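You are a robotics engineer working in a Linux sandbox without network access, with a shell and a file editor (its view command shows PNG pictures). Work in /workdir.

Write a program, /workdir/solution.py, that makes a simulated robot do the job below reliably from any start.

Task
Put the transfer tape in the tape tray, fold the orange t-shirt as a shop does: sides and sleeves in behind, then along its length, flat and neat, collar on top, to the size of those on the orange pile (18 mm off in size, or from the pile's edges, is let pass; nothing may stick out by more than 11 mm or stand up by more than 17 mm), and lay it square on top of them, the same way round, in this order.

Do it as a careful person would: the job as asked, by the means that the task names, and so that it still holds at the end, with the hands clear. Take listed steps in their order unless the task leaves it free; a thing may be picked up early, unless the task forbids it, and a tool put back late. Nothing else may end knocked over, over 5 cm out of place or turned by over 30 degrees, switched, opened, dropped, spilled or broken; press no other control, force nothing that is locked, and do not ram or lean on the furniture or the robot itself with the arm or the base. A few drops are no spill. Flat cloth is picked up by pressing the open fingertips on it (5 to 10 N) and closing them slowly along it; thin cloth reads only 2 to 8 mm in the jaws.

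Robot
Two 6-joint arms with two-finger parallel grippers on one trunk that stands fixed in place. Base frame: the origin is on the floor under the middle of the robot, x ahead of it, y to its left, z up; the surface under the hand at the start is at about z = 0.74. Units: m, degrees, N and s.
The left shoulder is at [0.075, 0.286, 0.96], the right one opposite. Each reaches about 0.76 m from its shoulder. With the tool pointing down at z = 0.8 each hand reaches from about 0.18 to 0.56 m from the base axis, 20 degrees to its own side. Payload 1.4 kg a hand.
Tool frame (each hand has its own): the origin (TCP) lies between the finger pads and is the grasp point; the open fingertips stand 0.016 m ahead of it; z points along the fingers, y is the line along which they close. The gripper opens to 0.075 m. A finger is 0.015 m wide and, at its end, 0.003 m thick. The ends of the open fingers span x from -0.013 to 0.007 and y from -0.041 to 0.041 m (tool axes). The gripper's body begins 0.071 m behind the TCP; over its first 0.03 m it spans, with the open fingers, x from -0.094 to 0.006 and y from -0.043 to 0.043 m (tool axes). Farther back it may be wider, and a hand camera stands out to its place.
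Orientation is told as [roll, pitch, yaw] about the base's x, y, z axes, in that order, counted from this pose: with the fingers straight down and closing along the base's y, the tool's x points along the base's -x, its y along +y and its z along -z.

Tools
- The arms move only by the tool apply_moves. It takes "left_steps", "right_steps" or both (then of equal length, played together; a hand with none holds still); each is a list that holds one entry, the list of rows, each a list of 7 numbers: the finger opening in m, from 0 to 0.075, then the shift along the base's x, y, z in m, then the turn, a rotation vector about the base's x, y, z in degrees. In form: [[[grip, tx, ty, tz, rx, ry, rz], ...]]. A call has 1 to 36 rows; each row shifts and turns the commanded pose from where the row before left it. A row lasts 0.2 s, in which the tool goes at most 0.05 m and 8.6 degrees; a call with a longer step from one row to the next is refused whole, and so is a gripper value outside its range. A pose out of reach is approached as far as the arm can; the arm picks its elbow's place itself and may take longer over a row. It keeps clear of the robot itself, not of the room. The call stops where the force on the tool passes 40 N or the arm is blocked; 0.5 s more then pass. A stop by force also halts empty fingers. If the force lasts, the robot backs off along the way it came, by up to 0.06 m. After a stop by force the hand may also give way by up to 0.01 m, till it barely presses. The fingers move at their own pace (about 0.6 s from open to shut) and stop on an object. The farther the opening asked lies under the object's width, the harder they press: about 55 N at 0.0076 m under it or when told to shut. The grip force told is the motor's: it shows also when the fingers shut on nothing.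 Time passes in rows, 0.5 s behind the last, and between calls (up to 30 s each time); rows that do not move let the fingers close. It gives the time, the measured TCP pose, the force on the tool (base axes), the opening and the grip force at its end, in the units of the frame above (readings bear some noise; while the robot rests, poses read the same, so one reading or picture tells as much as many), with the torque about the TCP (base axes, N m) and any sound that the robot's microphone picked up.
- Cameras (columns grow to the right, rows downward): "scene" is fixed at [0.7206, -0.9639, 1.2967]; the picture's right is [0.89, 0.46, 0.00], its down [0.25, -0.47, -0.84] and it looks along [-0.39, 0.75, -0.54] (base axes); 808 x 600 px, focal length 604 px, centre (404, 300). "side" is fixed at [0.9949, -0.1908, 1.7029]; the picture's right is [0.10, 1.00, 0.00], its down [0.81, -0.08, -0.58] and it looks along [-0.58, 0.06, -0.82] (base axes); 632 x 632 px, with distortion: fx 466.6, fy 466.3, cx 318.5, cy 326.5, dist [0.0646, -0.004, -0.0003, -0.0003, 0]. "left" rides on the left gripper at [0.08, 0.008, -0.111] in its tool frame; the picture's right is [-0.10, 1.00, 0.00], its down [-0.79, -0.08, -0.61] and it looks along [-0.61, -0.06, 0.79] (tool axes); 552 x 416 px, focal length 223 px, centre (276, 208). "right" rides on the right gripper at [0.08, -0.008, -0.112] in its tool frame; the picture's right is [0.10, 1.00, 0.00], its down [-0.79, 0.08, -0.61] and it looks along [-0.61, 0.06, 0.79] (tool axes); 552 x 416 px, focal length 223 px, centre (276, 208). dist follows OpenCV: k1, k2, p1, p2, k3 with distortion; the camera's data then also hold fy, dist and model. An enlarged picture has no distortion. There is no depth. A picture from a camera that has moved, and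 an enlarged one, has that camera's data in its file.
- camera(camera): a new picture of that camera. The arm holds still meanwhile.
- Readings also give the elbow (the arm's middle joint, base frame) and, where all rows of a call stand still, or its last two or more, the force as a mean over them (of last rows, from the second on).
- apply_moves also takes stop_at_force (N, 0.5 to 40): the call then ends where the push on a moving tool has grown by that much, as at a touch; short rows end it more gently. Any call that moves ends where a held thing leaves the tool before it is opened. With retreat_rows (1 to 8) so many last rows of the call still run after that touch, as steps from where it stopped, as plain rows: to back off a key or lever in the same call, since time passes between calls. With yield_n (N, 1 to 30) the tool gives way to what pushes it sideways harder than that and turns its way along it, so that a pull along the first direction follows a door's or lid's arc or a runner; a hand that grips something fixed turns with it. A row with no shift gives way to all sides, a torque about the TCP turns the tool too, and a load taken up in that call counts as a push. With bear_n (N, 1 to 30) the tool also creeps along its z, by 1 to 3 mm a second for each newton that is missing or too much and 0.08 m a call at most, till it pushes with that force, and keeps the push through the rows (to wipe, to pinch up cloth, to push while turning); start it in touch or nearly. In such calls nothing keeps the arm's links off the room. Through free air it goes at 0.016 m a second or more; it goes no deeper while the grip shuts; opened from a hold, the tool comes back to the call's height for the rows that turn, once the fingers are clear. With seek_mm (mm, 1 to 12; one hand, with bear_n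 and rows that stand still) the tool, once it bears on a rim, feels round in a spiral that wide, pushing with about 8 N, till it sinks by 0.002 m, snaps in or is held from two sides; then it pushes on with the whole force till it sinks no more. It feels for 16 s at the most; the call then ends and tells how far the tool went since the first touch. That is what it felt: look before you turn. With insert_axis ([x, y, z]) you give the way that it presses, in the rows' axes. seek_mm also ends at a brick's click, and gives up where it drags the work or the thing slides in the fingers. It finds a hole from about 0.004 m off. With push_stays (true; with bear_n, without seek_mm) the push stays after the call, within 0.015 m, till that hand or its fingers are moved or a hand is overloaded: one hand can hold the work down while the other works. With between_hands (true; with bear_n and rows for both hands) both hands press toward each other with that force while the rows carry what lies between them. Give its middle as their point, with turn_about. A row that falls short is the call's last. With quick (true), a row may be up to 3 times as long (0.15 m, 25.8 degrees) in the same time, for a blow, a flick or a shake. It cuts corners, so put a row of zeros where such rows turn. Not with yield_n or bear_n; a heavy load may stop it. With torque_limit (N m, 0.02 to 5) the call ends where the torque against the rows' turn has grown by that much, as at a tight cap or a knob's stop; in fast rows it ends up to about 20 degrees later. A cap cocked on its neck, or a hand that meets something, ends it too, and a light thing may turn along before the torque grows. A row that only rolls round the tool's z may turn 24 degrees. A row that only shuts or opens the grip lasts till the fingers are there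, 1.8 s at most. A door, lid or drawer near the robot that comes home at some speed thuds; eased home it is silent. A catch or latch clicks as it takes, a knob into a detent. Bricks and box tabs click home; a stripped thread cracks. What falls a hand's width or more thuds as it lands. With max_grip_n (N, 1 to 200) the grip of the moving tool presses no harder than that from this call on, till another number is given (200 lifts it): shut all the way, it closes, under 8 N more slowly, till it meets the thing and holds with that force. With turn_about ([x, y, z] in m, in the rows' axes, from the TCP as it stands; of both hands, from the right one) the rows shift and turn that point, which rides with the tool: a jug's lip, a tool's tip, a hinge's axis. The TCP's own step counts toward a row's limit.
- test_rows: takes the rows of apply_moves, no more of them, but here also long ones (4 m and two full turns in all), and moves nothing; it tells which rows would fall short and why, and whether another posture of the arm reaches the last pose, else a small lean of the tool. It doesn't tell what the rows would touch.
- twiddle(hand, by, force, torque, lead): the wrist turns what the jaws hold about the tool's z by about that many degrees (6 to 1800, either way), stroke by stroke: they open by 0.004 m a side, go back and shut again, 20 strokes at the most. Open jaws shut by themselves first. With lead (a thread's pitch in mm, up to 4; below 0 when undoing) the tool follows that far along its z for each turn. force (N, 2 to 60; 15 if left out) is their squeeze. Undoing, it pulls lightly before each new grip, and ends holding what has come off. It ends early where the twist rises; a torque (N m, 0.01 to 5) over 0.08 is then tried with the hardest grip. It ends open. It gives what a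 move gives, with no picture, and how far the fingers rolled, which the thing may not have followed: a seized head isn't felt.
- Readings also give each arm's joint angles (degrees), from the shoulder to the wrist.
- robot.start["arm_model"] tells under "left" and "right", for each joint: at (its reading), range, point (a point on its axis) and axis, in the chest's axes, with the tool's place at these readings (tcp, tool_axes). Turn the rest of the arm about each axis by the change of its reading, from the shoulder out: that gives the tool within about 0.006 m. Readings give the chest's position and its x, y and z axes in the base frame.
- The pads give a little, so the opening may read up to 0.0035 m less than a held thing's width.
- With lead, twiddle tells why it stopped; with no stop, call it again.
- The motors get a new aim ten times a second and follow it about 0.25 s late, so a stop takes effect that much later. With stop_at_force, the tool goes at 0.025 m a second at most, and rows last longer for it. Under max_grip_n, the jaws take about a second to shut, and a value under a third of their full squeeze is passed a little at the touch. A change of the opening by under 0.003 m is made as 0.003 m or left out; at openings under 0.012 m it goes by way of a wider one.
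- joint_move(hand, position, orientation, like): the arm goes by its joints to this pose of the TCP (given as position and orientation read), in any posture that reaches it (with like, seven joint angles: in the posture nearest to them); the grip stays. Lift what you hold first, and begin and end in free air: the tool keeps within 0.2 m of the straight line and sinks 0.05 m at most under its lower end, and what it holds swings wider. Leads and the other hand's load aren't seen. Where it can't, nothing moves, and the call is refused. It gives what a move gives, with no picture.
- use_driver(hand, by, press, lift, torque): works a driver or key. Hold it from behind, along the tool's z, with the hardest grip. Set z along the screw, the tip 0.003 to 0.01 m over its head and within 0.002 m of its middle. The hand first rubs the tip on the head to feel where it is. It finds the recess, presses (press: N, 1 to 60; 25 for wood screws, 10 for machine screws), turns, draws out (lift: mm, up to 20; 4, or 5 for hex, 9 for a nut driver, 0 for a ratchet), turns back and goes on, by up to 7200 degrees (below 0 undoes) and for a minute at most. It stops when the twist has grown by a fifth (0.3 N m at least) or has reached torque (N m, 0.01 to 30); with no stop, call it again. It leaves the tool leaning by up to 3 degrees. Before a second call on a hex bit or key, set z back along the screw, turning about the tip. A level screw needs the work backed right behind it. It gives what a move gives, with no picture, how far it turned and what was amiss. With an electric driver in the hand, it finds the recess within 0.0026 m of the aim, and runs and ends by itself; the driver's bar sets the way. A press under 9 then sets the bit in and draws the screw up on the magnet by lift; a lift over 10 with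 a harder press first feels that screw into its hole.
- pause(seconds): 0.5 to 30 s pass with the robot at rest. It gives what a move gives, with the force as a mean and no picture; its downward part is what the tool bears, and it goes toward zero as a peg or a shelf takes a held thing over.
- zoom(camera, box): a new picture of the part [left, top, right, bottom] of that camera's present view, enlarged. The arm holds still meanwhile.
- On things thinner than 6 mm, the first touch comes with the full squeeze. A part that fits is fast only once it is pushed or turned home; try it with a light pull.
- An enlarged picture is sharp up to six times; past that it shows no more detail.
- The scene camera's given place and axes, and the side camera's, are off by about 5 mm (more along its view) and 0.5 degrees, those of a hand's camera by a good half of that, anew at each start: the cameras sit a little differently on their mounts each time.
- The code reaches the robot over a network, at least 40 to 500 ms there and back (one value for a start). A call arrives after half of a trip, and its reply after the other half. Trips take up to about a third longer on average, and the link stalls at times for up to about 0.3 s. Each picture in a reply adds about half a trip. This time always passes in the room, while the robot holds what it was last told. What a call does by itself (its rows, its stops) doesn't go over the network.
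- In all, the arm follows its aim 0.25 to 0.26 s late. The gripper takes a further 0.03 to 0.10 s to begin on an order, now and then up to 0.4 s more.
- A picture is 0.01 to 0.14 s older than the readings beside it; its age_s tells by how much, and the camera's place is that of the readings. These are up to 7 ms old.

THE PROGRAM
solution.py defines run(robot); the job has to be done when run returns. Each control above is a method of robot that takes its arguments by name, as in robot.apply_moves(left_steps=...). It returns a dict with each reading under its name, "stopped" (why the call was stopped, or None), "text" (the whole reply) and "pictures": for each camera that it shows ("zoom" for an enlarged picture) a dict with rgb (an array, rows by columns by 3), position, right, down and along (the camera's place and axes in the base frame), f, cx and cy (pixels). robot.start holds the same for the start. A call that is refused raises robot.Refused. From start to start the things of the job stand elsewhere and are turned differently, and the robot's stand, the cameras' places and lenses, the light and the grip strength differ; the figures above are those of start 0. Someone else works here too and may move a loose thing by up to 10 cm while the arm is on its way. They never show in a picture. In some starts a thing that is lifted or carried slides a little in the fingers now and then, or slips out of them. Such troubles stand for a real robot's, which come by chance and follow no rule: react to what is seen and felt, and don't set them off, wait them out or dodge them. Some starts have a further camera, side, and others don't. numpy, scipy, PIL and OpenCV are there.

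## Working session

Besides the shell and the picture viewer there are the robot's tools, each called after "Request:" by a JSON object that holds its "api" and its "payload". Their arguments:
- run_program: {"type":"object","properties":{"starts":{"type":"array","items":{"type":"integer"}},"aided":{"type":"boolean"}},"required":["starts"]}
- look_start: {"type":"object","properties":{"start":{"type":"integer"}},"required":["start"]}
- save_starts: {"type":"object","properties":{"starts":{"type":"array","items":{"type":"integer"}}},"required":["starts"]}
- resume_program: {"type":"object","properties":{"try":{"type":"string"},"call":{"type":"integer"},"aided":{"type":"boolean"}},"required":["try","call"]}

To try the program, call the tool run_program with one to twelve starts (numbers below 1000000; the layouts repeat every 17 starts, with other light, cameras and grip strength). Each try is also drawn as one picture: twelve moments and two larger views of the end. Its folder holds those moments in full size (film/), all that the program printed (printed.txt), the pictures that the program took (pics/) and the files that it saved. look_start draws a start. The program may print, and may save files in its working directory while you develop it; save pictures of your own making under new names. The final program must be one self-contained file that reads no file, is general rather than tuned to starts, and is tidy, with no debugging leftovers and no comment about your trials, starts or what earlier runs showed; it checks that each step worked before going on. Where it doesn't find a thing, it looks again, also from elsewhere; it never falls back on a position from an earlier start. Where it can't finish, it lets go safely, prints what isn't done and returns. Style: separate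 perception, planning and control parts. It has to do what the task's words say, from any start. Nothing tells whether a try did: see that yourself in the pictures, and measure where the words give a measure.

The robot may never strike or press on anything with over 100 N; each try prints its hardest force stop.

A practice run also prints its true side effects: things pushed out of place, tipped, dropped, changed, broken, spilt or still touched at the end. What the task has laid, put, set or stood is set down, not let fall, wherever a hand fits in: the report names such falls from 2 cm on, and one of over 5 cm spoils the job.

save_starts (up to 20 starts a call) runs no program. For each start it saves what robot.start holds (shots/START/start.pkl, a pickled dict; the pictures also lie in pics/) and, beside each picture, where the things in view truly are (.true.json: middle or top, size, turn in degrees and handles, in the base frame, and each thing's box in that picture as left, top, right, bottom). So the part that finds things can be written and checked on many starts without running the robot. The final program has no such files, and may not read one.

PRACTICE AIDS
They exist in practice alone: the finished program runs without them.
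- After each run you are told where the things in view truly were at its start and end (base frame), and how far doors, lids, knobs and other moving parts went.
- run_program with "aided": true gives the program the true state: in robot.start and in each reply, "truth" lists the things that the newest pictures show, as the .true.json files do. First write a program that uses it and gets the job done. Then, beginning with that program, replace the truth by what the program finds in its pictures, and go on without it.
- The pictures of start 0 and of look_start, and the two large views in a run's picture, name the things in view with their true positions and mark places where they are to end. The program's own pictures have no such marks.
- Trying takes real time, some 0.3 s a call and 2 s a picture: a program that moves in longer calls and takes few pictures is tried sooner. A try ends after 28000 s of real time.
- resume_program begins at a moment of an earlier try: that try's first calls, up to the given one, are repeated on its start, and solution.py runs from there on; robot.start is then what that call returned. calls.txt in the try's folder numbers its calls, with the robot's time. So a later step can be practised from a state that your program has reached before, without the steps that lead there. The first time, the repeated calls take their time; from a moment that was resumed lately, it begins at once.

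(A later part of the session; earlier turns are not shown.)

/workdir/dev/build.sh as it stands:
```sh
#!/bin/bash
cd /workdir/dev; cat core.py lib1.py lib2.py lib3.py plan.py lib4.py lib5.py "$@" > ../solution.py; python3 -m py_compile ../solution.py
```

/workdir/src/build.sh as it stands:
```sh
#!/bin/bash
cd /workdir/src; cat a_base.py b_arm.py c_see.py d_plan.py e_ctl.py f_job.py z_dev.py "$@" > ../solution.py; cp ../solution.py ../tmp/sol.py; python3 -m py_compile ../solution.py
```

```bash
cd /workdir; ls; ls src tmp dev; wc -l src/*.py; cat build.sh; cat src/a_base.py src/b_arm.py
```

```text
__pycache__
dev
pics
runs
shots
solution.py
src
start0
tmp
dev:
build.sh
cal1.py
core.py
e1.py
e10.py
e11.py
e12.py
e13.py
e14.py
e15.py
e16.py
e17.py
e2.py
e3.py
e4.py
e5.py
e6.py
e7.py
e7b.py
e8.py
e9.py
kin.py
lib1.py
lib2.py
lib3.py
lib4.py
lib5.py
mont.py
ortho_m.py
plan.py
sig.py
sigs.py
tmpl.py
vis.py

src:
a_base.py
b_arm.py
build.sh
c_see.py
d_plan.py
e_ctl.py
f_job.py
off.py
x1.py
x2.py
z_dev.py

tmp:
L.npy
a.jpg
a.py
b.py
c.py
corr.pkl
m.png
m0.png
m1.png
prep.py
sol.py
t.py
  110 src/a_base.py
   71 src/b_arm.py
  276 src/c_see.py
  106 src/d_plan.py
  118 src/e_ctl.py
   43 src/f_job.py
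   26 src/off.py
    9 src/x1.py
   11 src/x2.py
   74 src/z_dev.py
  844 total
"""Puts the transfer tape in its tray, shop-folds the orange t-shirt and lays it on the pile.

Everything is measured with the two hand cameras.  The arms' own errors are first found
from pictures of the flat shirt, so that all places below are true places in the base frame.
A hand's pose is a pair: the point between its fingertips and the matrix of its tool axes.
"""
from collections import namedtuple
from itertools import product

import cv2
import numpy as np
from scipy.optimize import least_squares
from scipy.sparse import diags, kron
from scipy.spatial.transform import Rotation, Slerp

HANDS = ('left', 'right')
SIDE = {'left': 1, 'right': -1}
UP = np.array([0., 0., 1.])
FLAT = np.array([1., 1., 0.])
TABLE = 0.74
CLOTH = TABLE + 0.002

# Half of the flat shirt's outline, from the back of the neck: (toward the hem, sideways).
HALF_SHIRT = np.array([[0, 0], [-0.002, 0.025], [-0.008, 0.045], [-0.017, 0.058], [-0.004, 0.072],
                       [0.029, 0.157], [0.094, 0.273], [0.106, 0.282], [0.204, 0.221],
                       [0.191, 0.184], [0.484, 0.1825]])
COLLAR_POINT, SHOULDER_IN, SHOULDER_OUT, SLEEVE_TOP, SLEEVE_TIP, CUFF_END, ARMPIT, HEM = HALF_SHIRT[3:]
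SHIRT = np.vstack([HALF_SHIRT * [1, -1], HALF_SHIRT[:0:-1]])


class Trouble(Exception):
    """A step cannot be finished."""


# ---------------------------------------------------------------- geometry

def dot(a, b):
    return (a * b).sum(-1)


def length(a):
    return np.linalg.norm(a, axis=-1)


def unit(a):
    return a / np.maximum(length(a), 1e-9)[..., None]


def wrap(degrees):
    return (degrees + 180) % 360 - 180


def heading_of(vector):
    return np.degrees(np.arctan2(vector[..., 1], vector[..., 0]))


def toward(heading):
    return np.array([np.cos(np.radians(heading)), np.sin(np.radians(heading)), 0.])


def at_height(point, z):
    return np.array([point[0], point[1], z])


def turn(rotation_vector):
    return Rotation.from_rotvec(rotation_vector, degrees=True).as_matrix()


def turn_between(first, second):
    return Rotation.from_matrix(second @ first.T).as_rotvec(degrees=True)


def tool(yaw, lean=0., lean_heading=0.):
    """Tool axes with the fingers closing across `yaw` and leaning toward `lean_heading`."""
    return turn(lean * toward(lean_heading - 90)) @ turn(yaw * UP) @ np.diag([-1., 1., -1.])


def rectangle(back, front, right, left):
    return np.array([[back, right], [front, right], [front, left], [back, left]])


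def nearest_side(points, polygon):
    """Signed distance of points from a counterclockwise polygon, and the nearest side's normal."""
    sides = np.roll(polygon, -1, 0) - polygon
    offsets = points[:, None] - polygon
    offsets = offsets - np.clip(dot(offsets, sides) / dot(sides, sides), 0, 1)[..., None] * sides
    nearest = length(offsets).argmin(1)
    offsets = offsets[np.arange(len(points)), nearest]
    normals = unit(sides[nearest, ::-1] * [1, -1])
    return length(offsets) * np.sign(dot(offsets, normals)), normals


class Frame:
    """A place on the table, with `along` in its heading and `across` to the left of that."""

    def __init__(self, origin, heading):
        self.origin, self.heading = at_height(origin, CLOTH), float(heading)
        self.along, self.across = toward(heading), toward(heading + 90)
        self.axes = np.array([self.along, self.across])

    def at(self, u, v=0.):
        return self.origin + u * self.along + v * self.across

    def world(self, points):
        return self.origin + np.asarray(points) @ self.axes

    def local(self, points):
        return (points - self.origin) @ self.axes.T


# ---------------------------------------------------------------- the arms' build

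FINGERTIP = np.array([-0.002, 0, 0.016])
WRIST = np.array([-0.044, 0, -0.166]) - FINGERTIP
CAMERA = np.array([0.08, 0, -0.112]) - FINGERTIP
UPPER_ARM, FOREARM, WRIST_LINK, SHOULDER_OFFSET = 0.2636, 0.2525, 0.074, 0.02
HAND_BALLS = np.array([[-0.02, 0, -0.035], [-0.075, 0.028, -0.088], [-0.075, -0.028, -0.088],
                       [-0.015, 0.028, -0.088], [-0.015, -0.028, -0.088], [-0.044, 0, -0.13],
                       [0.08, 0, -0.115], [0.035, 0, -0.13]]) - FINGERTIP
BALL_RADII = np.array([0.025, 0.025, 0.025, 0.025, 0.025, 0.033, 0.023, 0.012,
                       0.036, 0.04, 0.04, 0.035, 0.035, 0.04])
# An arm's errors: joint zeros and joint sag (degrees), camera shift (mm) and camera turn (degrees).
ERROR_SPREAD = np.array([2.5] * 6 + [1.] * 6 + [3.] * 3 + [0.4] * 3)


class Arm:
    """One arm's geometry, and the errors between its readings and its true poses."""

    def __init__(self, base):
        self.base = base
        self.errors = np.zeros(len(ERROR_SPREAD))

    def joints(self, tips, axes):
        """Points and axes of the six joints, for a stack of poses."""
        fingers = axes[..., 2]
        wrist = tips + axes @ WRIST
        out = unit((wrist - self.base) * FLAT)
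        hinge = np.cross(UP, out)
        swivel = unit(np.cross(hinge, fingers))
        knuckle = wrist - WRIST_LINK * np.cross(swivel, hinge)
        shoulder = self.base + SHOULDER_OFFSET * out
        span = np.clip(length(knuckle - shoulder), 0.03, UPPER_ARM + FOREARM - 1e-3)[:, None]
        line = unit(knuckle - shoulder)
        foot = (UPPER_ARM ** 2 - FOREARM ** 2 + span ** 2) / (2 * span)
        elbow = shoulder + foot * line + np.sqrt(UPPER_ARM ** 2 - foot ** 2) * np.cross(line, hinge)
        return (np.stack([self.base + 0 * out, shoulder, elbow, knuckle, wrist, wrist], 1),
                np.stack([UP + 0 * out, hinge, hinge, hinge, swivel, fingers], 1))

    def posture(self, tips, axes):
        """How far poses go beyond the arm's range (about degrees), and balls that enclose it."""
        points, pivots = self.joints(tips, axes)
        _, shoulder, elbow, knuckle, wrist, _ = points.transpose(1, 0, 2)
        hinge, swivel, fingers = pivots[:, 1], pivots[:, 4], pivots[:, 5]

        def angle(first, second, about):
            return np.degrees(np.arctan2(dot(np.cross(first, second), about), dot(first, second)))

        span = length(knuckle - shoulder)
        beyond = np.c_[500 * (span - 0.5), 500 * (0.12 - span),
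                       np.abs(angle(knuckle - elbow, wrist - knuckle, hinge) - 13.9) - 82,
                       np.abs(np.degrees(np.arcsin(dot(fingers, hinge)))) - 75,
                       np.abs(angle(swivel, axes[..., 0], fingers)) - 110]
        hand = tips[:, None] + np.einsum('kij,bj->kbi', axes, HAND_BALLS)
        links = np.stack([wrist, wrist - 0.068 * swivel, knuckle, 0.7 * knuckle + 0.3 * elbow,
                          0.35 * knuckle + 0.65 * elbow, elbow], 1)
        return beyond, np.concatenate([hand, links], 1)

    def levers(self, pose):
        """Shift of the fingertips and turn of the tool for each degree of the twelve joint errors."""
        tip, axes = pose
        points, pivots = (part[0] for part in self.joints(tip[None], axes[None]))
        weight = dot(pivots, np.cross(tip - 0.116 * axes[:, 2] - points, -UP)) / 0.3
        twists = np.c_[np.radians(np.cross(pivots, tip - points)), pivots]
        return np.vstack([twists, twists * weight[:, None]])

    def corrected(self, pose, sign=1):
        """The true pose of a read one or, with sign -1, the reading that a true pose needs."""
        twist = sign * self.errors[:12] @ self.levers(pose)
        return pose[0] + twist[:3], turn(twist[3:]) @ pose[1]

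cat: build.sh: No such file or directory
```

```bash
cd /workdir; cat src/c_see.py
```

```text
# ---------------------------------------------------------------- perception

CELL = 0.004
MAP_CORNER = np.array([0.08, -0.84])
MAP_SHAPE = (172, 400)
MAP_POINTS = MAP_CORNER + CELL * np.indices(MAP_SHAPE).transpose(1, 2, 0)
FINGER_END = np.array([0.005, 0.0025, 0.016])

Outline = namedtuple('Outline', 'points normals')
Line = namedtuple('Line', 'point normal')
Pile = namedtuple('Pile', 'frame length width top')


def sample(image, pixels, outside=0.):
    pixels = pixels.astype(np.float32) - 0.5
    return cv2.remap(image, pixels[..., 0], pixels[..., 1], cv2.INTER_LINEAR,
                     borderMode=cv2.BORDER_CONSTANT, borderValue=outside)


def blobs(mask, least):
    contours = cv2.findContours(mask.astype(np.uint8), cv2.RETR_EXTERNAL, cv2.CHAIN_APPROX_NONE)[0]
    return [contour[:, 0] for contour in contours if cv2.contourArea(contour) >= least]


def opened(mask, size):
    return cv2.morphologyEx(mask.astype(np.uint8), cv2.MORPH_OPEN, np.ones((size, size))) > 0


class View:
    """One picture of a hand camera, sorted by colour, with the pose that the hand read."""

    def __init__(self, picture, arm, reading, gap):
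        self.arm, self.reading, self.gap = arm, reading, gap
        self.levers = arm.levers(reading)
        self.focal, self.centre = picture['f'], np.array([picture['cx'], picture['cy']])
        self.given_place = np.array(picture['position'], float)
        self.given_axes = Rotation.from_matrix(
            np.c_[picture['right'], picture['down'], picture['along']]).as_matrix()
        smooth = cv2.GaussianBlur(picture['rgb'].astype(np.float32), (0, 0), 0.7)
        self.red, self.green, self.blue = (np.ascontiguousarray(smooth[..., i]) for i in range(3))
        self.redness = (self.red - self.green) / (self.red + self.green + 8)
        yellowness = (self.green - self.blue) / (self.green + self.blue + 8)
        white = np.percentile(self.red, 90)
        self.orange = opened((self.redness > 0.22) & (self.red > 0.28 * white), 3)
        self.pale = (np.abs(self.redness) < 0.13) & (np.abs(yellowness) < 0.2) & (self.green > 0.42 * white)
        self.dark = smooth.max(-1) < 0.36 * white
        self.azure = (self.blue - self.red) / (self.blue + self.red + 20) > 0.13
        self.edge, self.edge_normals = self.cloth_edge()

    def mounted(self, errors):
        """The camera's place and axes on the hand as it was read."""
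        return self.given_place + self.given_axes @ errors[12:15] / 1000, self.given_axes @ turn(errors[15:])

    def camera(self, errors=None):
        errors = self.arm.errors if errors is None else errors
        place, axes = self.mounted(errors)
        twist = errors[:12] @ self.levers
        swing, tip = turn(twist[3:]), self.reading[0]
        return tip + twist[:3] + swing @ (place - tip), swing @ axes

    def ground(self, pixels, z, errors=None):
        """Where the pixels' rays come down to the height z."""
        place, axes = self.camera(errors)
        rays = np.c_[(pixels - self.centre) / self.focal, np.ones(len(pixels))] @ axes.T
        return place + rays * ((z - place[2]) / np.minimum(rays[:, 2], -0.05))[:, None]

    def pixels(self, points, camera=None):
        place, axes = camera or self.camera()
        seen = (points - place) @ axes
        return np.where(seen[..., 2:] > 0.02,
                        self.centre + self.focal * seen[..., :2] / np.maximum(seen[..., 2:], 0.02), -99.)

    def from_above(self, image, z):
        """A mask or channel of the picture, laid on the table's map at the height z."""
        return sample(image.astype(np.float32), self.pixels(np.dstack([MAP_POINTS, np.full(MAP_SHAPE, z)])))

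    def cloth_edge(self):
        """Subpixel points where orange cloth borders on something pale, with outward normals."""
        pixels = np.vstack(blobs(self.orange, 200) + [np.full((1, 2), -9)])[::2, None] + 0.5
        soft = cv2.GaussianBlur(self.orange.astype(np.float32), (0, 0), 2)
        slopes = [sample(cv2.Sobel(soft, cv2.CV_32F, *order), pixels) for order in ((1, 0), (0, 1))]
        normals = -unit(np.dstack(slopes))
        probes = pixels + np.linspace(-3, 4, 15)[:, None] * normals
        redness, green = sample(self.redness, probes, np.nan), sample(self.green, probes)
        step = redness[:, 0] - redness[:, -1]
        good = (step > 0.15) & (green[:, -1] > 1.15 * green[:, 0]) & np.isfinite(redness).all(1)
        share = np.clip((redness[good] - redness[good, -1:]) / step[good, None], 0, 1).mean(1)
        return pixels[good, 0] + (7.5 * share - 3)[:, None] * normals[good, 0], normals[good, 0]

    def outline(self, z, errors=None):
        """The cloth's edge at the height z, and the distance that one pixel across it spans."""
        points = self.ground(self.edge, z, errors)
        tangents = self.ground(self.edge + self.edge_normals[:, ::-1] * [1, -1], z, errors) - points
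        outward = self.ground(self.edge + self.edge_normals, z, errors) - points
        normals = unit(np.cross(tangents, UP))
        spans = dot(normals, outward)
        return Outline(points, normals * np.sign(spans)[:, None]), np.abs(spans)


def finger_end_pixels(view, errors):
    ends = (FINGER_END + [0, view.gap / 2, 0]) * [[1, -1, 1], [1, 1, 1]] - FINGERTIP
    return view.pixels(view.reading[0] + ends @ view.reading[1].T, view.mounted(errors))


def find_finger_ends(views):
    """Where one hand's fingertips show: they alone are dark in all of its pictures."""
    brightest = np.max([view.red for view in views], 0)
    steps = np.arange(-18, 18, 0.25)
    ends = []
    for expected in finger_end_pixels(views[0], 0 * ERROR_SPREAD):
        window = sample(brightest, expected + np.dstack(np.meshgrid(steps, steps)))
        dark = opened(window < np.percentile(window, [3, 80]).mean(), 5)
        rows, columns = np.nonzero(dark)
        ends.append(expected + [steps[columns[rows < rows.min() + 8]].mean(), steps[rows.min()]])
    return np.array(ends)


def calibrate(views, shirt):
    """Fits both arms' errors and the flat shirt's place to the pictures; gives the place and misfit."""
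    size = len(ERROR_SPREAD)
    ends = {hand: find_finger_ends(views[hand]) for hand in HANDS}

    def unpack(x):
        errors = {hand: x[i * size:(i + 1) * size] * ERROR_SPREAD for i, hand in enumerate(HANDS)}
        return errors, Frame(shirt.at(*x[-3:-1] / 100), shirt.heading + x[-1])

    def matches(x, reach):
        errors, frame = unpack(x)
        for hand in HANDS:
            for view in views[hand]:
                outline, spans = view.outline(CLOTH, errors[hand])
                local = frame.local(outline.points)
                distances, normals = nearest_side(local, SHIRT)
                good = (np.abs(distances) < reach) & (dot(normals @ frame.axes, outline.normals) > 0.85)
                good &= spans < 0.006
                if good.sum() > 10:
                    yield (hand, view, view.edge[good], normals[good],
                           dot(local, normals)[good] - distances[good], spans[good])

    def misfits(x, pairs):
        errors, frame = unpack(x)
        return np.concatenate([(dot(frame.local(view.ground(edge, CLOTH, errors[hand])), normals) - offsets) / spans
                               for hand, view, edge, normals, offsets, spans in pairs])

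    def costs(x, pairs, scale):
        errors = unpack(x)[0]
        edges = misfits(x, pairs)
        tips = [(np.mean([finger_end_pixels(view, errors[hand]) for view in views[hand][:3]], 0) - ends[hand]).ravel()
                for hand in HANDS]
        return np.r_[edges / (1 + (edges / scale) ** 2) ** 0.25 / 4, np.concatenate(tips) / 0.7, x[:-3]]

    x = np.zeros(2 * size + 3)
    for reach in (0.06, 0.04, 0.025, 0.015, 0.01, 0.007, 0.007):
        pairs = list(matches(x, reach))
        if any(sum(pair[0] == hand for pair in pairs) < 4 for hand in HANDS):
            raise Trouble('too little of the flat shirt is in view')
        x = least_squares(costs, x, args=(pairs, 150 * reach), method='lm', x_scale=1., max_nfev=200).x
    errors, frame = unpack(x)
    for hand in HANDS:
        views[hand][0].arm.errors = errors[hand]
    return frame, np.sqrt(np.mean(misfits(x, pairs) ** 2))


def cloth_map(views, z, pile=None):
    """The table's map with 1 where cloth shows, -1 where the table does and 0 where neither."""
    votes = 0
    for view in views:
        near = length(MAP_POINTS - view.camera()[0][:2]) < 1.8 * (view.camera()[0][2] - z)
        votes = votes + near * (view.from_above(view.orange, z) - view.from_above(view.pale, z))
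    if pile:
        votes[on_pile(np.dstack([MAP_POINTS, np.zeros(MAP_SHAPE)]), pile, 0.015)] = 0
    return np.clip(votes, -1, 1).astype(np.float32)


def on_pile(points, pile, margin):
    return (np.abs(pile.frame.local(points)) < np.array([pile.length, pile.width]) / 2 + margin).all(-1)


def match_shape(votes, shape, headings):
    """Where a polygon fits the cloth's map best: its frame, and the share of it that agrees."""
    middle = (shape.min(0) + shape.max(0)) / 2
    half = int(length(shape - middle).max() / CELL) + 8
    padded = np.pad(votes, half)
    best = (-np.inf, None)
    for heading in headings:
        corners = Frame([0, 0], heading).world(shape - middle)[:, 1::-1] / CELL + half
        inside = cv2.fillPoly(np.zeros((2 * half + 1,) * 2, np.float32), [np.round(8 * corners).astype(np.int32)],
                              1, shift=3)
        stencil = 2 * inside - cv2.dilate(inside, np.ones((13, 13)))
        scores = cv2.matchTemplate(padded, stencil, cv2.TM_CCORR) / np.abs(stencil).sum()
        if scores.max() > best[0]:
            centre = Frame(MAP_POINTS[np.unravel_index(scores.argmax(), scores.shape)], heading)
            best = (scores.max(), Frame(centre.at(*-middle), heading))
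    return best[::-1]


def outline_of(views, z, pile=None):
    """The cloth's edge from all views, without the coarsely seen parts and the pile's edge."""
    points, normals = [], []
    for view in views:
        outline, spans = view.outline(z)
        good = spans < 0.0035
        if pile:
            good &= ~on_pile(view.ground(view.edge, (TABLE + pile.top) / 2), pile, 0.025) | (
                dot(unit(outline.points - pile.frame.origin), outline.normals) < 0)
        points.append(outline.points[good])
        normals.append(outline.normals[good])
    return Outline(np.vstack(points), np.vstack(normals))


def fit_side(outline, frame, start, end, reach=0.03):
    """The straight piece of the outline near a counterclockwise side, both in the frame's terms."""
    start, end = np.asarray(start, float), np.asarray(end, float)
    along, middle, half = unit(end - start), (start + end) / 2, length(end - start) / 2
    normal = along[::-1] * [1, -1]
    local = frame.local(outline.points) - middle
    s, offsets = local @ along, local @ normal
    near = (np.abs(s) < half) & (np.abs(offsets) < reach) & (outline.normals @ frame.axes.T @ normal > 0.8)
    if near.sum() < 8 or np.ptp(s[near]) < 0.6 * half:
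        raise Trouble('an edge of the cloth is not where it should be')
    s, offsets = s[near], offsets[near]
    slope, offset = least_squares(lambda x: x[0] * s + x[1] - offsets, [0, np.median(offsets)],
                                  loss='cauchy', f_scale=0.002).x
    return Line(middle + offset * normal, unit(normal - slope * along))


def crossing(first, second):
    return np.linalg.solve([first.normal, second.normal],
                           [first.normal @ first.point, second.normal @ second.point])


def fit_shape(outline, frame, shape):
    """Refines a polygon's frame so that it lies on the outline."""
    for reach in (0.03, 0.02, 0.012, 0.012):
        local = frame.local(outline.points)
        distances, normals = nearest_side(local, shape)
        good = (np.abs(distances) < reach) & (dot(normals @ frame.axes, outline.normals) > 0.85)
        if good.sum() < 30:
            raise Trouble('too little of the cloth is in view')
        slopes = np.c_[normals, dot(normals, local[:, ::-1] * [-1, 1])][good]
        u, v, angle = np.linalg.lstsq(slopes, distances[good], rcond=None)[0]
        frame = Frame(frame.at(u, v), frame.heading + np.degrees(angle))
    return frame


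def find_tape(views):
    """The middle of the blue roll, from the view that shows it largest."""
    found = []
    for view in views:
        for blob in blobs(cv2.dilate(opened(view.azure, 2).astype(np.uint8), np.ones((3, 3))), 60):
            if (blob.min(0) < 2).any() or (blob.max(0) > 2 * view.centre - 3).any():
                continue
            rim = view.ground(cv2.convexHull(blob)[:, 0] + 0.5, TABLE + 0.011)
            centre, sides, _ = cv2.minAreaRect(rim[:, :2].astype(np.float32))
            if 0.1 < centre[0] < 0.75 and abs(centre[1]) < 0.8 and min(sides) > 0.02 and 0.045 < max(sides) < 0.085:
                found.append((cv2.contourArea(blob), at_height(centre, TABLE)))
    return max(found, key=lambda item: item[0])[1] if found else None


def find_tray(views):
    """The frame of the dark tray that lies free on the table, heading along its long side."""
    found = []
    for view in views:
        dark, pale = (view.from_above(mask, TABLE + 0.016) > 0.5 for mask in (view.dark, view.pale))
        for blob in blobs(opened(dark, 3), 0.007 / CELL ** 2):
            hull = cv2.convexHull(blob)
            inside = cv2.fillPoly(np.zeros(MAP_SHAPE, np.uint8), [hull], 1)
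            ring = cv2.dilate(inside, np.ones((15, 15))) > cv2.dilate(inside, np.ones((7, 7)))
            corners = MAP_CORNER + CELL * cv2.boxPoints(cv2.minAreaRect(hull))[:, ::-1]
            short, long = sorted([corners[1] - corners[0], corners[2] - corners[1]], key=length)
            if pale[ring].mean() > 0.6 and 0.09 < length(short) < 0.15 and 0.11 < length(long) < 0.18:
                found.append((pale[ring].mean() - length(corners.mean(0) - view.camera()[0][:2]),
                              Frame(corners.mean(0), heading_of(long))))
    return max(found, key=lambda item: item[0])[1] if found else None
```

```bash
cd /workdir; cat src/d_plan.py src/e_ctl.py src/f_job.py src/z_dev.py src/off.py src/x2.py
```

```text
# ---------------------------------------------------------------- planning

MOUNTING_PLATE = (np.array([0, 0, 0.885]), np.array([0.155, 0.45, 0.035]))
FAR_EDGE = 0.735
LINE_OF_SIGHT = unit(np.array([-0.3, 0, 1]))


def faults(arms, tips, axes):
    """For each step of a path, how far it leaves the arms' range or comes too near to something."""
    found, balls = [], {}
    for hand in tips:
        beyond, balls[hand] = arms[hand].posture(tips[hand], axes[hand])
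        plate = length(np.maximum(np.abs(balls[hand] - MOUNTING_PLATE[0]) - MOUNTING_PLATE[1], 0))
        column = length(np.maximum(np.abs(balls[hand] - arms[hand].base) - 0.04 * UP, 0))
        found += [beyond, 500 * (BALL_RADII + 0.014 - plate), 500 * (BALL_RADII + 0.07 - column)[:, :10],
                  500 * (BALL_RADII + TABLE + 0.005 - balls[hand][..., 2])[:, 1:],
                  500 * (BALL_RADII + balls[hand][..., 0] - FAR_EDGE)]
    if len(tips) == 2:
        gaps = length(balls['left'][:, :, None] - balls['right'][:, None]) - BALL_RADII[:, None] - BALL_RADII
        found.append(500 * (0.02 - gaps.min(2)))
    return np.maximum(np.hstack(found), 0)


def eased(arms, paths, level=(), fixed=()):
    """Leans and turns the tools as little as it takes to make the fingertips' paths possible.

    At the steps in `level` both fingertips of a hand stay equally high; those in `fixed` stay as they are.
    """
    hands = list(paths)
    count = len(paths[hands[0]])
    tips = {hand: np.array([tip for tip, _ in paths[hand]]) for hand in hands}
    wanted = {hand: np.array([axes for _, axes in paths[hand]]) for hand in hands}
    levelled, free = np.zeros((count, 1)), np.ones((count, 1))
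    levelled[list(level)], free[list(fixed)] = 40, 0

    def turned(changes):
        return {hand: turn(changes[:, 3 * i:3 * i + 3] * FLAT) @ turn(changes[:, 3 * i:3 * i + 3] * UP) @ wanted[hand]
                for i, hand in enumerate(hands)}

    def costs(x):
        changes = x.reshape(count, -1)
        axes = turned(changes * free)
        return np.hstack([levelled * np.array([axes[hand][:, 2, 1] for hand in hands]).T,
                          changes * np.tile([1, 1, 2.5], len(hands)) / 30,
                          np.diff(changes * free, axis=0, prepend=(changes * free)[:1]) / 15,
                          faults(arms, tips, axes)]).ravel()

    x = np.zeros(count * 3 * len(hands))
    if faults(arms, tips, wanted).max() > 0:
        pattern = kron(diags([1., 1.], [0, -1], (count, count)), np.ones((len(costs(x)) // count, 3 * len(hands))))
        x = least_squares(costs, x, jac_sparsity=pattern, x_scale=10., max_nfev=150).x
    axes = turned(x.reshape(count, -1) * free)
    return {hand: list(zip(tips[hand], axes[hand])) for hand in hands}, faults(arms, tips, axes).max()


def raised(pose, height):
    return pose[0] + height * UP, pose[1]


def swing(arm, start, goal, clearance, count=7):
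    """A way through free air round the arm's base, at least at the given height between its ends."""
    def polar(pose):
        tip, axes = pose
        azimuth = heading_of(tip - arm.base)
        lean = unit(np.cross(axes[:, 2], UP)) * np.degrees(np.arccos(np.clip(-axes[2, 2], -1, 1)))
        twist = wrap(heading_of(-(turn(-lean) @ axes)[:, 0]) - azimuth)
        return np.r_[length((tip - arm.base) * FLAT), azimuth, max(tip[2], clearance), twist, lean]

    path = [(arm.base * FLAT + step[0] * toward(step[1]) + step[2] * UP, turn(step[4:]) @ tool(step[1] + step[3]))
            for step in np.linspace(polar(start), polar(goal), count)]
    return [start] + path + [goal]


def view_pose(arms, hand, target, distance, twist=0., slant=(0., 0.), divide=None, floor=0.83):
    """A pose from which the camera sees the target, on the hand's own side of y = divide.

    The twist of the tool and the slant of the look (outward, leftward) are wishes, counted from the arm's line.
    """
    arm = arms[hand]
    azimuth = heading_of(target - arm.base)
    out, left = toward(azimuth), toward(azimuth + 90)
    twists, outward, leftward, scales = np.array(list(product(
        range(-105, 106, 15), range(-21, 57, 7), range(-30, 31, 10), (1, 0.85, 0.7)))).T
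    axes = turn(leftward[:, None] * out - outward[:, None] * left) @ turn(twists[:, None] * UP) @ tool(azimuth)
    sight = axes @ LINE_OF_SIGHT
    tips = target - distance * scales[:, None] * sight - axes @ CAMERA
    wished = turn(slant[1] * out - slant[0] * left) @ -UP
    cost = (np.abs(twists - twist) / 60 + 4 * length(sight - wished) + 4 * (1 - scales)
            + 5 * faults(arms, {hand: tips}, {hand: axes}).max(1) + 500 * np.maximum(floor - tips[:, 2], 0))
    if divide is not None:
        over = SIDE[hand] * (divide - arm.posture(tips, axes)[1][..., 1]) + BALL_RADII + 0.015
        cost += 500 * np.maximum(over.max(1), 0)
    return tips[cost.argmin()], axes[cost.argmin()]


def rest_pose(arms, hand):
    return at_height(arms[hand].base + [0.28, 0.06 * SIDE[hand], 0], 0.9), tool(-50 * SIDE[hand])


def reaching_tool(arm, point):
    """Tool axes that lean away from the arm's base just enough to reach a point on the table."""
    azimuth = heading_of(point - arm.base)
    lean = np.interp(length((point - arm.base) * FLAT), [0.45, 0.52, 0.58, 0.64, 0.69], [0, 16, 30, 44, 56])
    return tool(azimuth, lean, azimuth)


# ---------------------------------------------------------------- control

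ROW_TIME = 0.2
WIDE_OPEN = 0.07
DOWNWARD = [0, 0, -1]


class Hands:
    """Moves both hands in true poses, and takes their pictures."""

    def __init__(self, robot):
        self.robot, self.reply = robot, robot.start
        chest, axes = np.array(robot.start['chest position']), np.array(robot.start['chest axes'])
        self.arms = {}
        for hand in HANDS:
            joints = np.array(robot.start['arm_model'][hand]['point']) @ axes + chest
            self.arms[hand] = Arm(at_height(joints[0], joints[1][2]))
        self.opening = dict.fromkeys(HANDS, WIDE_OPEN)

    def reading(self, hand):
        axes = Rotation.from_euler('xyz', self.reply[hand + '_orientation'], degrees=True).as_matrix() @ tool(0)
        return np.array(self.reply[hand + '_position']) + axes @ FINGERTIP, axes

    def pose(self, hand):
        return self.arms[hand].corrected(self.reading(hand))

    def gap(self, hand):
        return self.reply[hand + '_finger_gap']

    def look(self, hand):
        picture = self.robot.camera(camera=hand)['pictures'][hand]
        return View(picture, self.arms[hand], self.reading(hand), self.gap(hand))

    def send(self, rows, **options):
        for first in range(0, max(map(len, rows.values())), 36):
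            steps = {hand + '_steps': [np.array(part[first:first + 36], float).tolist()] for hand, part in rows.items()}
            self.reply = self.robot.apply_moves(**steps, **options)
            if self.reply['stopped']:
                break
        self.opening.update({hand: part[-1][0] for hand, part in rows.items()})

    def grip(self, hands, *openings, **options):
        self.send({hand: [[opening] + [0] * 6 for opening in openings] for hand in hands}, **options)

    def follow(self, paths, speed, opening=None, since=None, rest=0, **options):
        """Goes through the poses, from where the hands are or by the steps from the poses in `since`."""
        aims = {hand: [self.arms[hand].corrected(since[hand], -1) if since else self.reading(hand)]
                + [self.arms[hand].corrected(pose, -1) for pose in path] for hand, path in paths.items()}
        steps = np.array([[np.r_[b[0] - a[0] - (b[1] - a[1]) @ FINGERTIP, turn_between(a[1], b[1])]
                           for a, b in zip(aim, aim[1:])] for aim in aims.values()])
        times = np.maximum(length(steps[..., :3]) / speed, length(steps[..., 3:]) / 42).max(0)
        clock = np.r_[0, np.cumsum(times + 1e-6)]
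        ticks = np.linspace(0, clock[-1], int(np.ceil(clock[-1] / ROW_TIME)) + 1)
        rows = {}
        for hand, aim in aims.items():
            places = np.array([np.interp(ticks, clock, line) for line in np.array([p - R @ FINGERTIP for p, R in aim]).T])
            turns = Slerp(clock, Rotation.from_matrix([axes for _, axes in aim]))(ticks)
            moves = np.c_[np.diff(places).T, (turns[1:] * turns[:-1].inv()).as_rotvec(degrees=True)]
            moves = np.vstack([moves, np.zeros((rest, 6))])
            rows[hand] = np.c_[np.full(len(moves), self.opening[hand] if opening is None else opening), moves]
        self.send(rows, **options)

    def off(self, goals):
        return max(length(self.pose(hand)[0] - goal[0]) for hand, goal in goals.items())

    def settle(self, goals, tolerance=0.002):
        """Makes up for what the soft joints fall short of a pose."""
        for _ in range(3):
            self.follow({hand: [goal] for hand, goal in goals.items()}, 0.08)
            if self.off(goals) < tolerance:
                return
        if self.off(goals) > 0.012:
            raise Trouble('a hand does not get to its place')

    def travel(self, goals, opening=None, clearance=0.84):
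        """Goes through free air; where that is held up, one hand after the other, by way of their rests."""
        if not self.swing_to(goals, opening, clearance):
            for hand in HANDS:
                self.swing_to({hand: rest_pose(self.arms, hand)}, None, clearance)
            if not all([self.swing_to({hand: goal}, opening, clearance) for hand, goal in goals.items()]):
                raise Trouble('a hand does not get to its place')

    def swing_to(self, goals, opening, clearance):
        paths = {hand: swing(self.arms[hand], self.pose(hand), goal, clearance) for hand, goal in goals.items()}
        paths = eased(self.arms, paths, fixed=[0, -1])[0]
        self.follow({hand: path[1:] for hand, path in paths.items()}, 0.24, opening, rest=1)
        return self.off(goals) < 0.035

    def views(self, poses):
        self.travel(poses, WIDE_OPEN)
        return {hand: self.look(hand) for hand in poses}

    def press(self, poses, opening, force, clearance=0.84):
        """Sets the open fingertips down at the poses and bears on them."""
        self.travel({hand: raised(pose, 0.03) for hand, pose in poses.items()}, opening, clearance)
        self.settle({hand: raised(pose, 0.01) for hand, pose in poses.items()})
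        self.grip(poses, *[opening] * 6, bear_n=force, insert_axis=DOWNWARD)

    def pinch(self, poses, opening, clearance=0.84):
        """Pinches up cloth and takes the push off it; tells which hands hold some."""
        self.press(poses, opening, 8, clearance)
        openings = list(np.arange(opening - 0.01, 0.0115, -0.01)) + [0]
        self.send({hand: [[step, 0, 0, -1e-4, 0, 0, 0] for step in openings] for hand in poses})
        self.follow({hand: [raised(self.pose(hand), 0.02)] for hand in poses}, 0.1)
        return [hand for hand in poses if self.holds_cloth(hand)]

    def holds_cloth(self, hand):
        return self.gap(hand) > 0.0015

    def withdraw(self, hands, distance=0.04):
        self.follow({hand: [(self.pose(hand)[0] + distance * unit(UP - 2 * self.pose(hand)[1][:, 2]), self.pose(hand)[1])]
                     for hand in hands}, 0.12)

    def release(self, hands, opening=0.022):
        self.grip(hands, opening)
        self.withdraw(hands)


# ---------------------------------------------------------------- the job

class Job:
    def __init__(self, robot):
        self.hands = Hands(robot)
        self.arms = self.hands.arms
        self.shirt = self.pile = self.tray = self.tape = None

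    def look_at(self, targets, distance, **wishes):
        """Pictures of one point for each hand given, taken together."""
        if len(targets) == 2:
            wishes['divide'] = (targets['left'][1] + targets['right'][1]) / 2
        return self.hands.views({hand: view_pose(self.arms, hand, at_height(target, TABLE), distance, **wishes)
                                 for hand, target in targets.items()})

    def survey(self):
        """Finds the shirt, and by it the errors of both arms."""
        views = {hand: [] for hand in HANDS}

        def gather(poses):
            for hand, view in self.hands.views(poses).items():
                views[hand].append(view)

        for y in (0.45, 0.14):
            gather({hand: view_pose(self.arms, hand, np.array([0.42, SIDE[hand] * y, TABLE]), 0.42, divide=0)
                    for hand in HANDS})
        shirt, agreement = match_shape(cloth_map(views['left'] + views['right'], CLOTH), SHIRT, range(-180, 180, 4))
        log('coarse', shirt.origin, shirt.heading, agreement)
        for spot, distance, twist, slant in (((0.42, 0.13), 0.24, 80, (15, 0)), ((0.40, 0.10), 0.32, 0, (15, 0)),
                                             ((0.19, 0.20), 0.2, -30, (20, -15)), ((0.12, 0.21), 0.24, -90, (0, 0)),
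                                             ((0.03, 0.09), 0.22, 20, (0, 0)), ((0.13, 0.2), 0.22, 80, (0, 10)),
                                             ((0.2, 0.08), 0.36, 45, (0, 0))):
            poses = {}
            for hand in HANDS:
                target = max((shirt.at(spot[0], side * spot[1]) for side in (1, -1)), key=lambda p: SIDE[hand] * p[1])
                poses[hand] = view_pose(self.arms, hand, target, distance, SIDE[hand] * twist,
                                        (slant[0], SIDE[hand] * slant[1]), shirt.at(spot[0])[1], 0.81)
            gather(poses)
        self.shirt, misfit = calibrate(views, shirt)
        log('shirt', self.shirt.origin, self.shirt.heading, misfit, [a.errors.round(1).tolist() for a in self.arms.values()])
        return views['left'] + views['right']


# ---------------------------------------------------------------- dev
import os, re, pickle, time
np.set_printoptions(precision=4, suppress=True, linewidth=220)
def log(*a):
    with open('log.txt', 'a') as f: print(*a, file=f)
def which(): return int(re.search(r'start(\d+)', os.getcwd()).group(1))
class Tap:
    def __init__(s, robot, calls=0):
        s.robot = robot; s.start = dict(robot.start); s.Refused = robot.Refused; s.calls = calls; s.truth = {}; s.t0 = time.time(); s.t = 0; s.note(s.start); s.pics = dict(s.start.get('pictures') or {}); s.n = 0
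    def note(s, r):
        for t in r.get('truth') or []:
            if 'centre' in t and not (t['name'].startswith('folded') and t['centre'][2] < 0.76): s.truth[t['name']] = t
        s.t = r.get('t', s.t)
    def __getattr__(s, name):
        def call(**kw):
            r = getattr(s.robot, name)(**kw); s.calls += 1; s.note(r)
            if name == 'apply_moves':
                extra = [l for l in r['text'].split('\n') if not l.startswith(('t:', 'left_', 'right_', 'chest', 'left joints allow', 'right joints allow', 'stops so', 'hardest', 'truth'))]
                if extra: log('   NOTE', s.calls, extra)
                if r['stopped']: log('   STOPPED', s.calls, r['stopped'])
            return r
        return call
TAP = None; SEEN = []
_look = Hands.look
def look(s, hand):
    picture = s.robot.camera(camera=hand)['pictures'][hand]
    SEEN.append((TAP.calls, hand, {**picture, 'rgb': cv2.imencode('.png', picture['rgb'])[1]}, s.reading(hand), s.gap(hand), dict(TAP.truth)))
    return View(picture, s.arms[hand], s.reading(hand), s.gap(hand))
Hands.look = look
def say(job, tag, hands=HANDS):
    h = job.hands
    log('%-9s #%d t=%.0f rt=%.0f' % (tag, TAP.calls, TAP.t, time.time() - TAP.t0), *['| %s %s F%s gap %.1f' % (k[0], h.pose(k)[0], h.reply[k + '_force'], 1000 * h.gap(k)) for k in hands])
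def snap(tag, X, size=0.45, cams=('side',)):
    for c in cams:
        if c not in TAP.pics:
            try: TAP.pics[c] = TAP.camera(camera=c)['pictures'][c]
            except TAP.Refused: c = 'scene'; TAP.pics[c] = TAP.pics.get(c) or TAP.camera(camera=c)['pictures'][c]
        p = TAP.pics[c]; d = np.asarray(X) - p['position']; z = d @ p['along']
        u = p['f'] * (d @ p['right']) / z + p['cx']; v = p['f'] * (d @ p['down']) / z + p['cy']; s = p['f'] * size / z / 2; H, W = p['rgb'].shape[:2]
        box = [int(max(0, u - s * 1.33)), int(max(0, v - s)), int(min(W, u + s * 1.33)), int(min(H, v + s))]
        if box[2] - box[0] < 10 or box[3] - box[1] < 10: continue
        TAP.n += 1; cv2.imwrite('z%02d_%s_%s.jpg' % (TAP.n, tag, c), TAP.zoom(camera=c, box=box)['pictures']['zoom']['rgb'][:, :, ::-1])
def truth(frame=None, tag=''):
    t = TAP.truth.get('orange t-shirt')
    if t:
        f = (lambda p: (np.c_[frame.local(np.array(p).reshape(-1, 3)), np.array(p).reshape(-1, 3)[:, 2] - TABLE] * 1000).round().astype(int).tolist()) if frame else (lambda p: p)
        log('   TRUTH', tag, {k: f(t[k]) for k in ('corners', 'own_corners', 'neck')}, t['top_z'])
def flat(o):
    if isinstance(o, Frame): return ('Frame', o.origin, o.heading)
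    if isinstance(o, Pile): return ('Pile', [flat(x) for x in o])
    return o
def unflat(o):
    if isinstance(o, tuple) and isinstance(o[0], str): return Frame(*o[1:]) if o[0] == 'Frame' else Pile(*map(unflat, o[1]))
    return o
def checkpoint(job, tag):
    log('== CHECKPOINT', tag, 'call', TAP.calls, 't=%.0f rt=%.0f' % (TAP.t, time.time() - TAP.t0))
    pickle.dump(dict(calls=TAP.calls, start={k: v for k, v in TAP.start.items() if k in ('arm_model', 'chest position', 'chest axes')}, reply={k: v for k, v in job.hands.reply.items() if k != 'pictures'}, opening=job.hands.opening,
                     errors={h: a.errors for h, a in job.arms.items()}, state={k: flat(v) for k, v in vars(job).items() if k not in ('hands', 'arms')}), open('state_%s.pkl' % tag, 'wb'))
def begin(robot, resume=None):
    global TAP
    st = pickle.load(open(resume, 'rb')) if resume else None
    TAP = Tap(robot, st['calls'] if st else 0)
    if st: TAP.start.update({**st['reply'], **st['start']})
    job = Job(TAP)
    if st:
        job.hands.opening = st['opening']
        for h in HANDS: job.arms[h].errors = st['errors'][h]
        for k, v in st['state'].items(): setattr(job, k, unflat(v))
    return job
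def run(robot):
    import traceback
    try: main(robot)
    except Exception: log(traceback.format_exc())
    finally: pickle.dump(SEEN, open('seen.pkl', 'wb'))
import sys, glob; sys.path.insert(0,'/workdir/tmp'); sys.path.insert(0,'/workdir/dev')
from sol import *
import sol
sol.log=print
from mont import mont
def load(run, state=None):
    seen=pickle.load(open(f'/workdir/runs/{run}/seen.pkl','rb'))
    arms={h:Arm(np.array([0.06,0.3*SIDE[h],0.96])) for h in HANDS}; views=[]
    for call,h,pic,reading,gap,tr in seen:
        pic['rgb']=cv2.imdecode(pic['rgb'],1); v=View(pic,arms[h],reading,gap); v.rgb=pic['rgb']; v.hand=h; v.call=call; v.truth=tr; views.append(v)
    if state:
        st=pickle.load(open(state if '/' in state else f'/workdir/runs/{run}/state_{state}.pkl','rb'))
        for h in HANDS: arms[h].errors=st['errors'][h]
    return arms,views
def true_shirt(t):
    c=np.array(t['own_corners']); n=np.array(t['neck']); hem=c[np.argsort(-length(c-n))[:2]].mean(0)
    return Frame(n,heading_of(hem-n))
def overlay(v,polys=(),z=CLOTH,edges=True):
    im=v.rgb[:,:,::-1].copy()
    if edges:
        for p in v.edge: cv2.circle(im,tuple(int(x) for x in p),1,(255,0,0),-1)
    for P in polys:
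        P=np.vstack([np.linspace(a,b,20) for a,b in zip(P,np.roll(P,-1,0))]); px=v.pixels(P)
        for a,b in zip(px,px[1:]):
            if a[0]!=-99 and b[0]!=-99: cv2.line(im,tuple(int(x*4-2) for x in a),tuple(int(x*4-2) for x in b),(0,255,0),1,cv2.LINE_AA,2)
    return im
def views(self, poses):
    self.travel(poses, WIDE_OPEN)
    for k in range(4):
        log(TAP.calls, *['%s %s %s' % (h[0], ((self.reading(h)[0] - poses[h][0]) * 1000).round(1), self.reply[h + '_joint angles']) for h in poses])
        out = {hand: self.look(hand) for hand in poses}
        self.reply = self.robot.pause(seconds=0.5)
    return out
Hands.views = views
def main(robot):
    job = begin(robot)
    job.survey()
```

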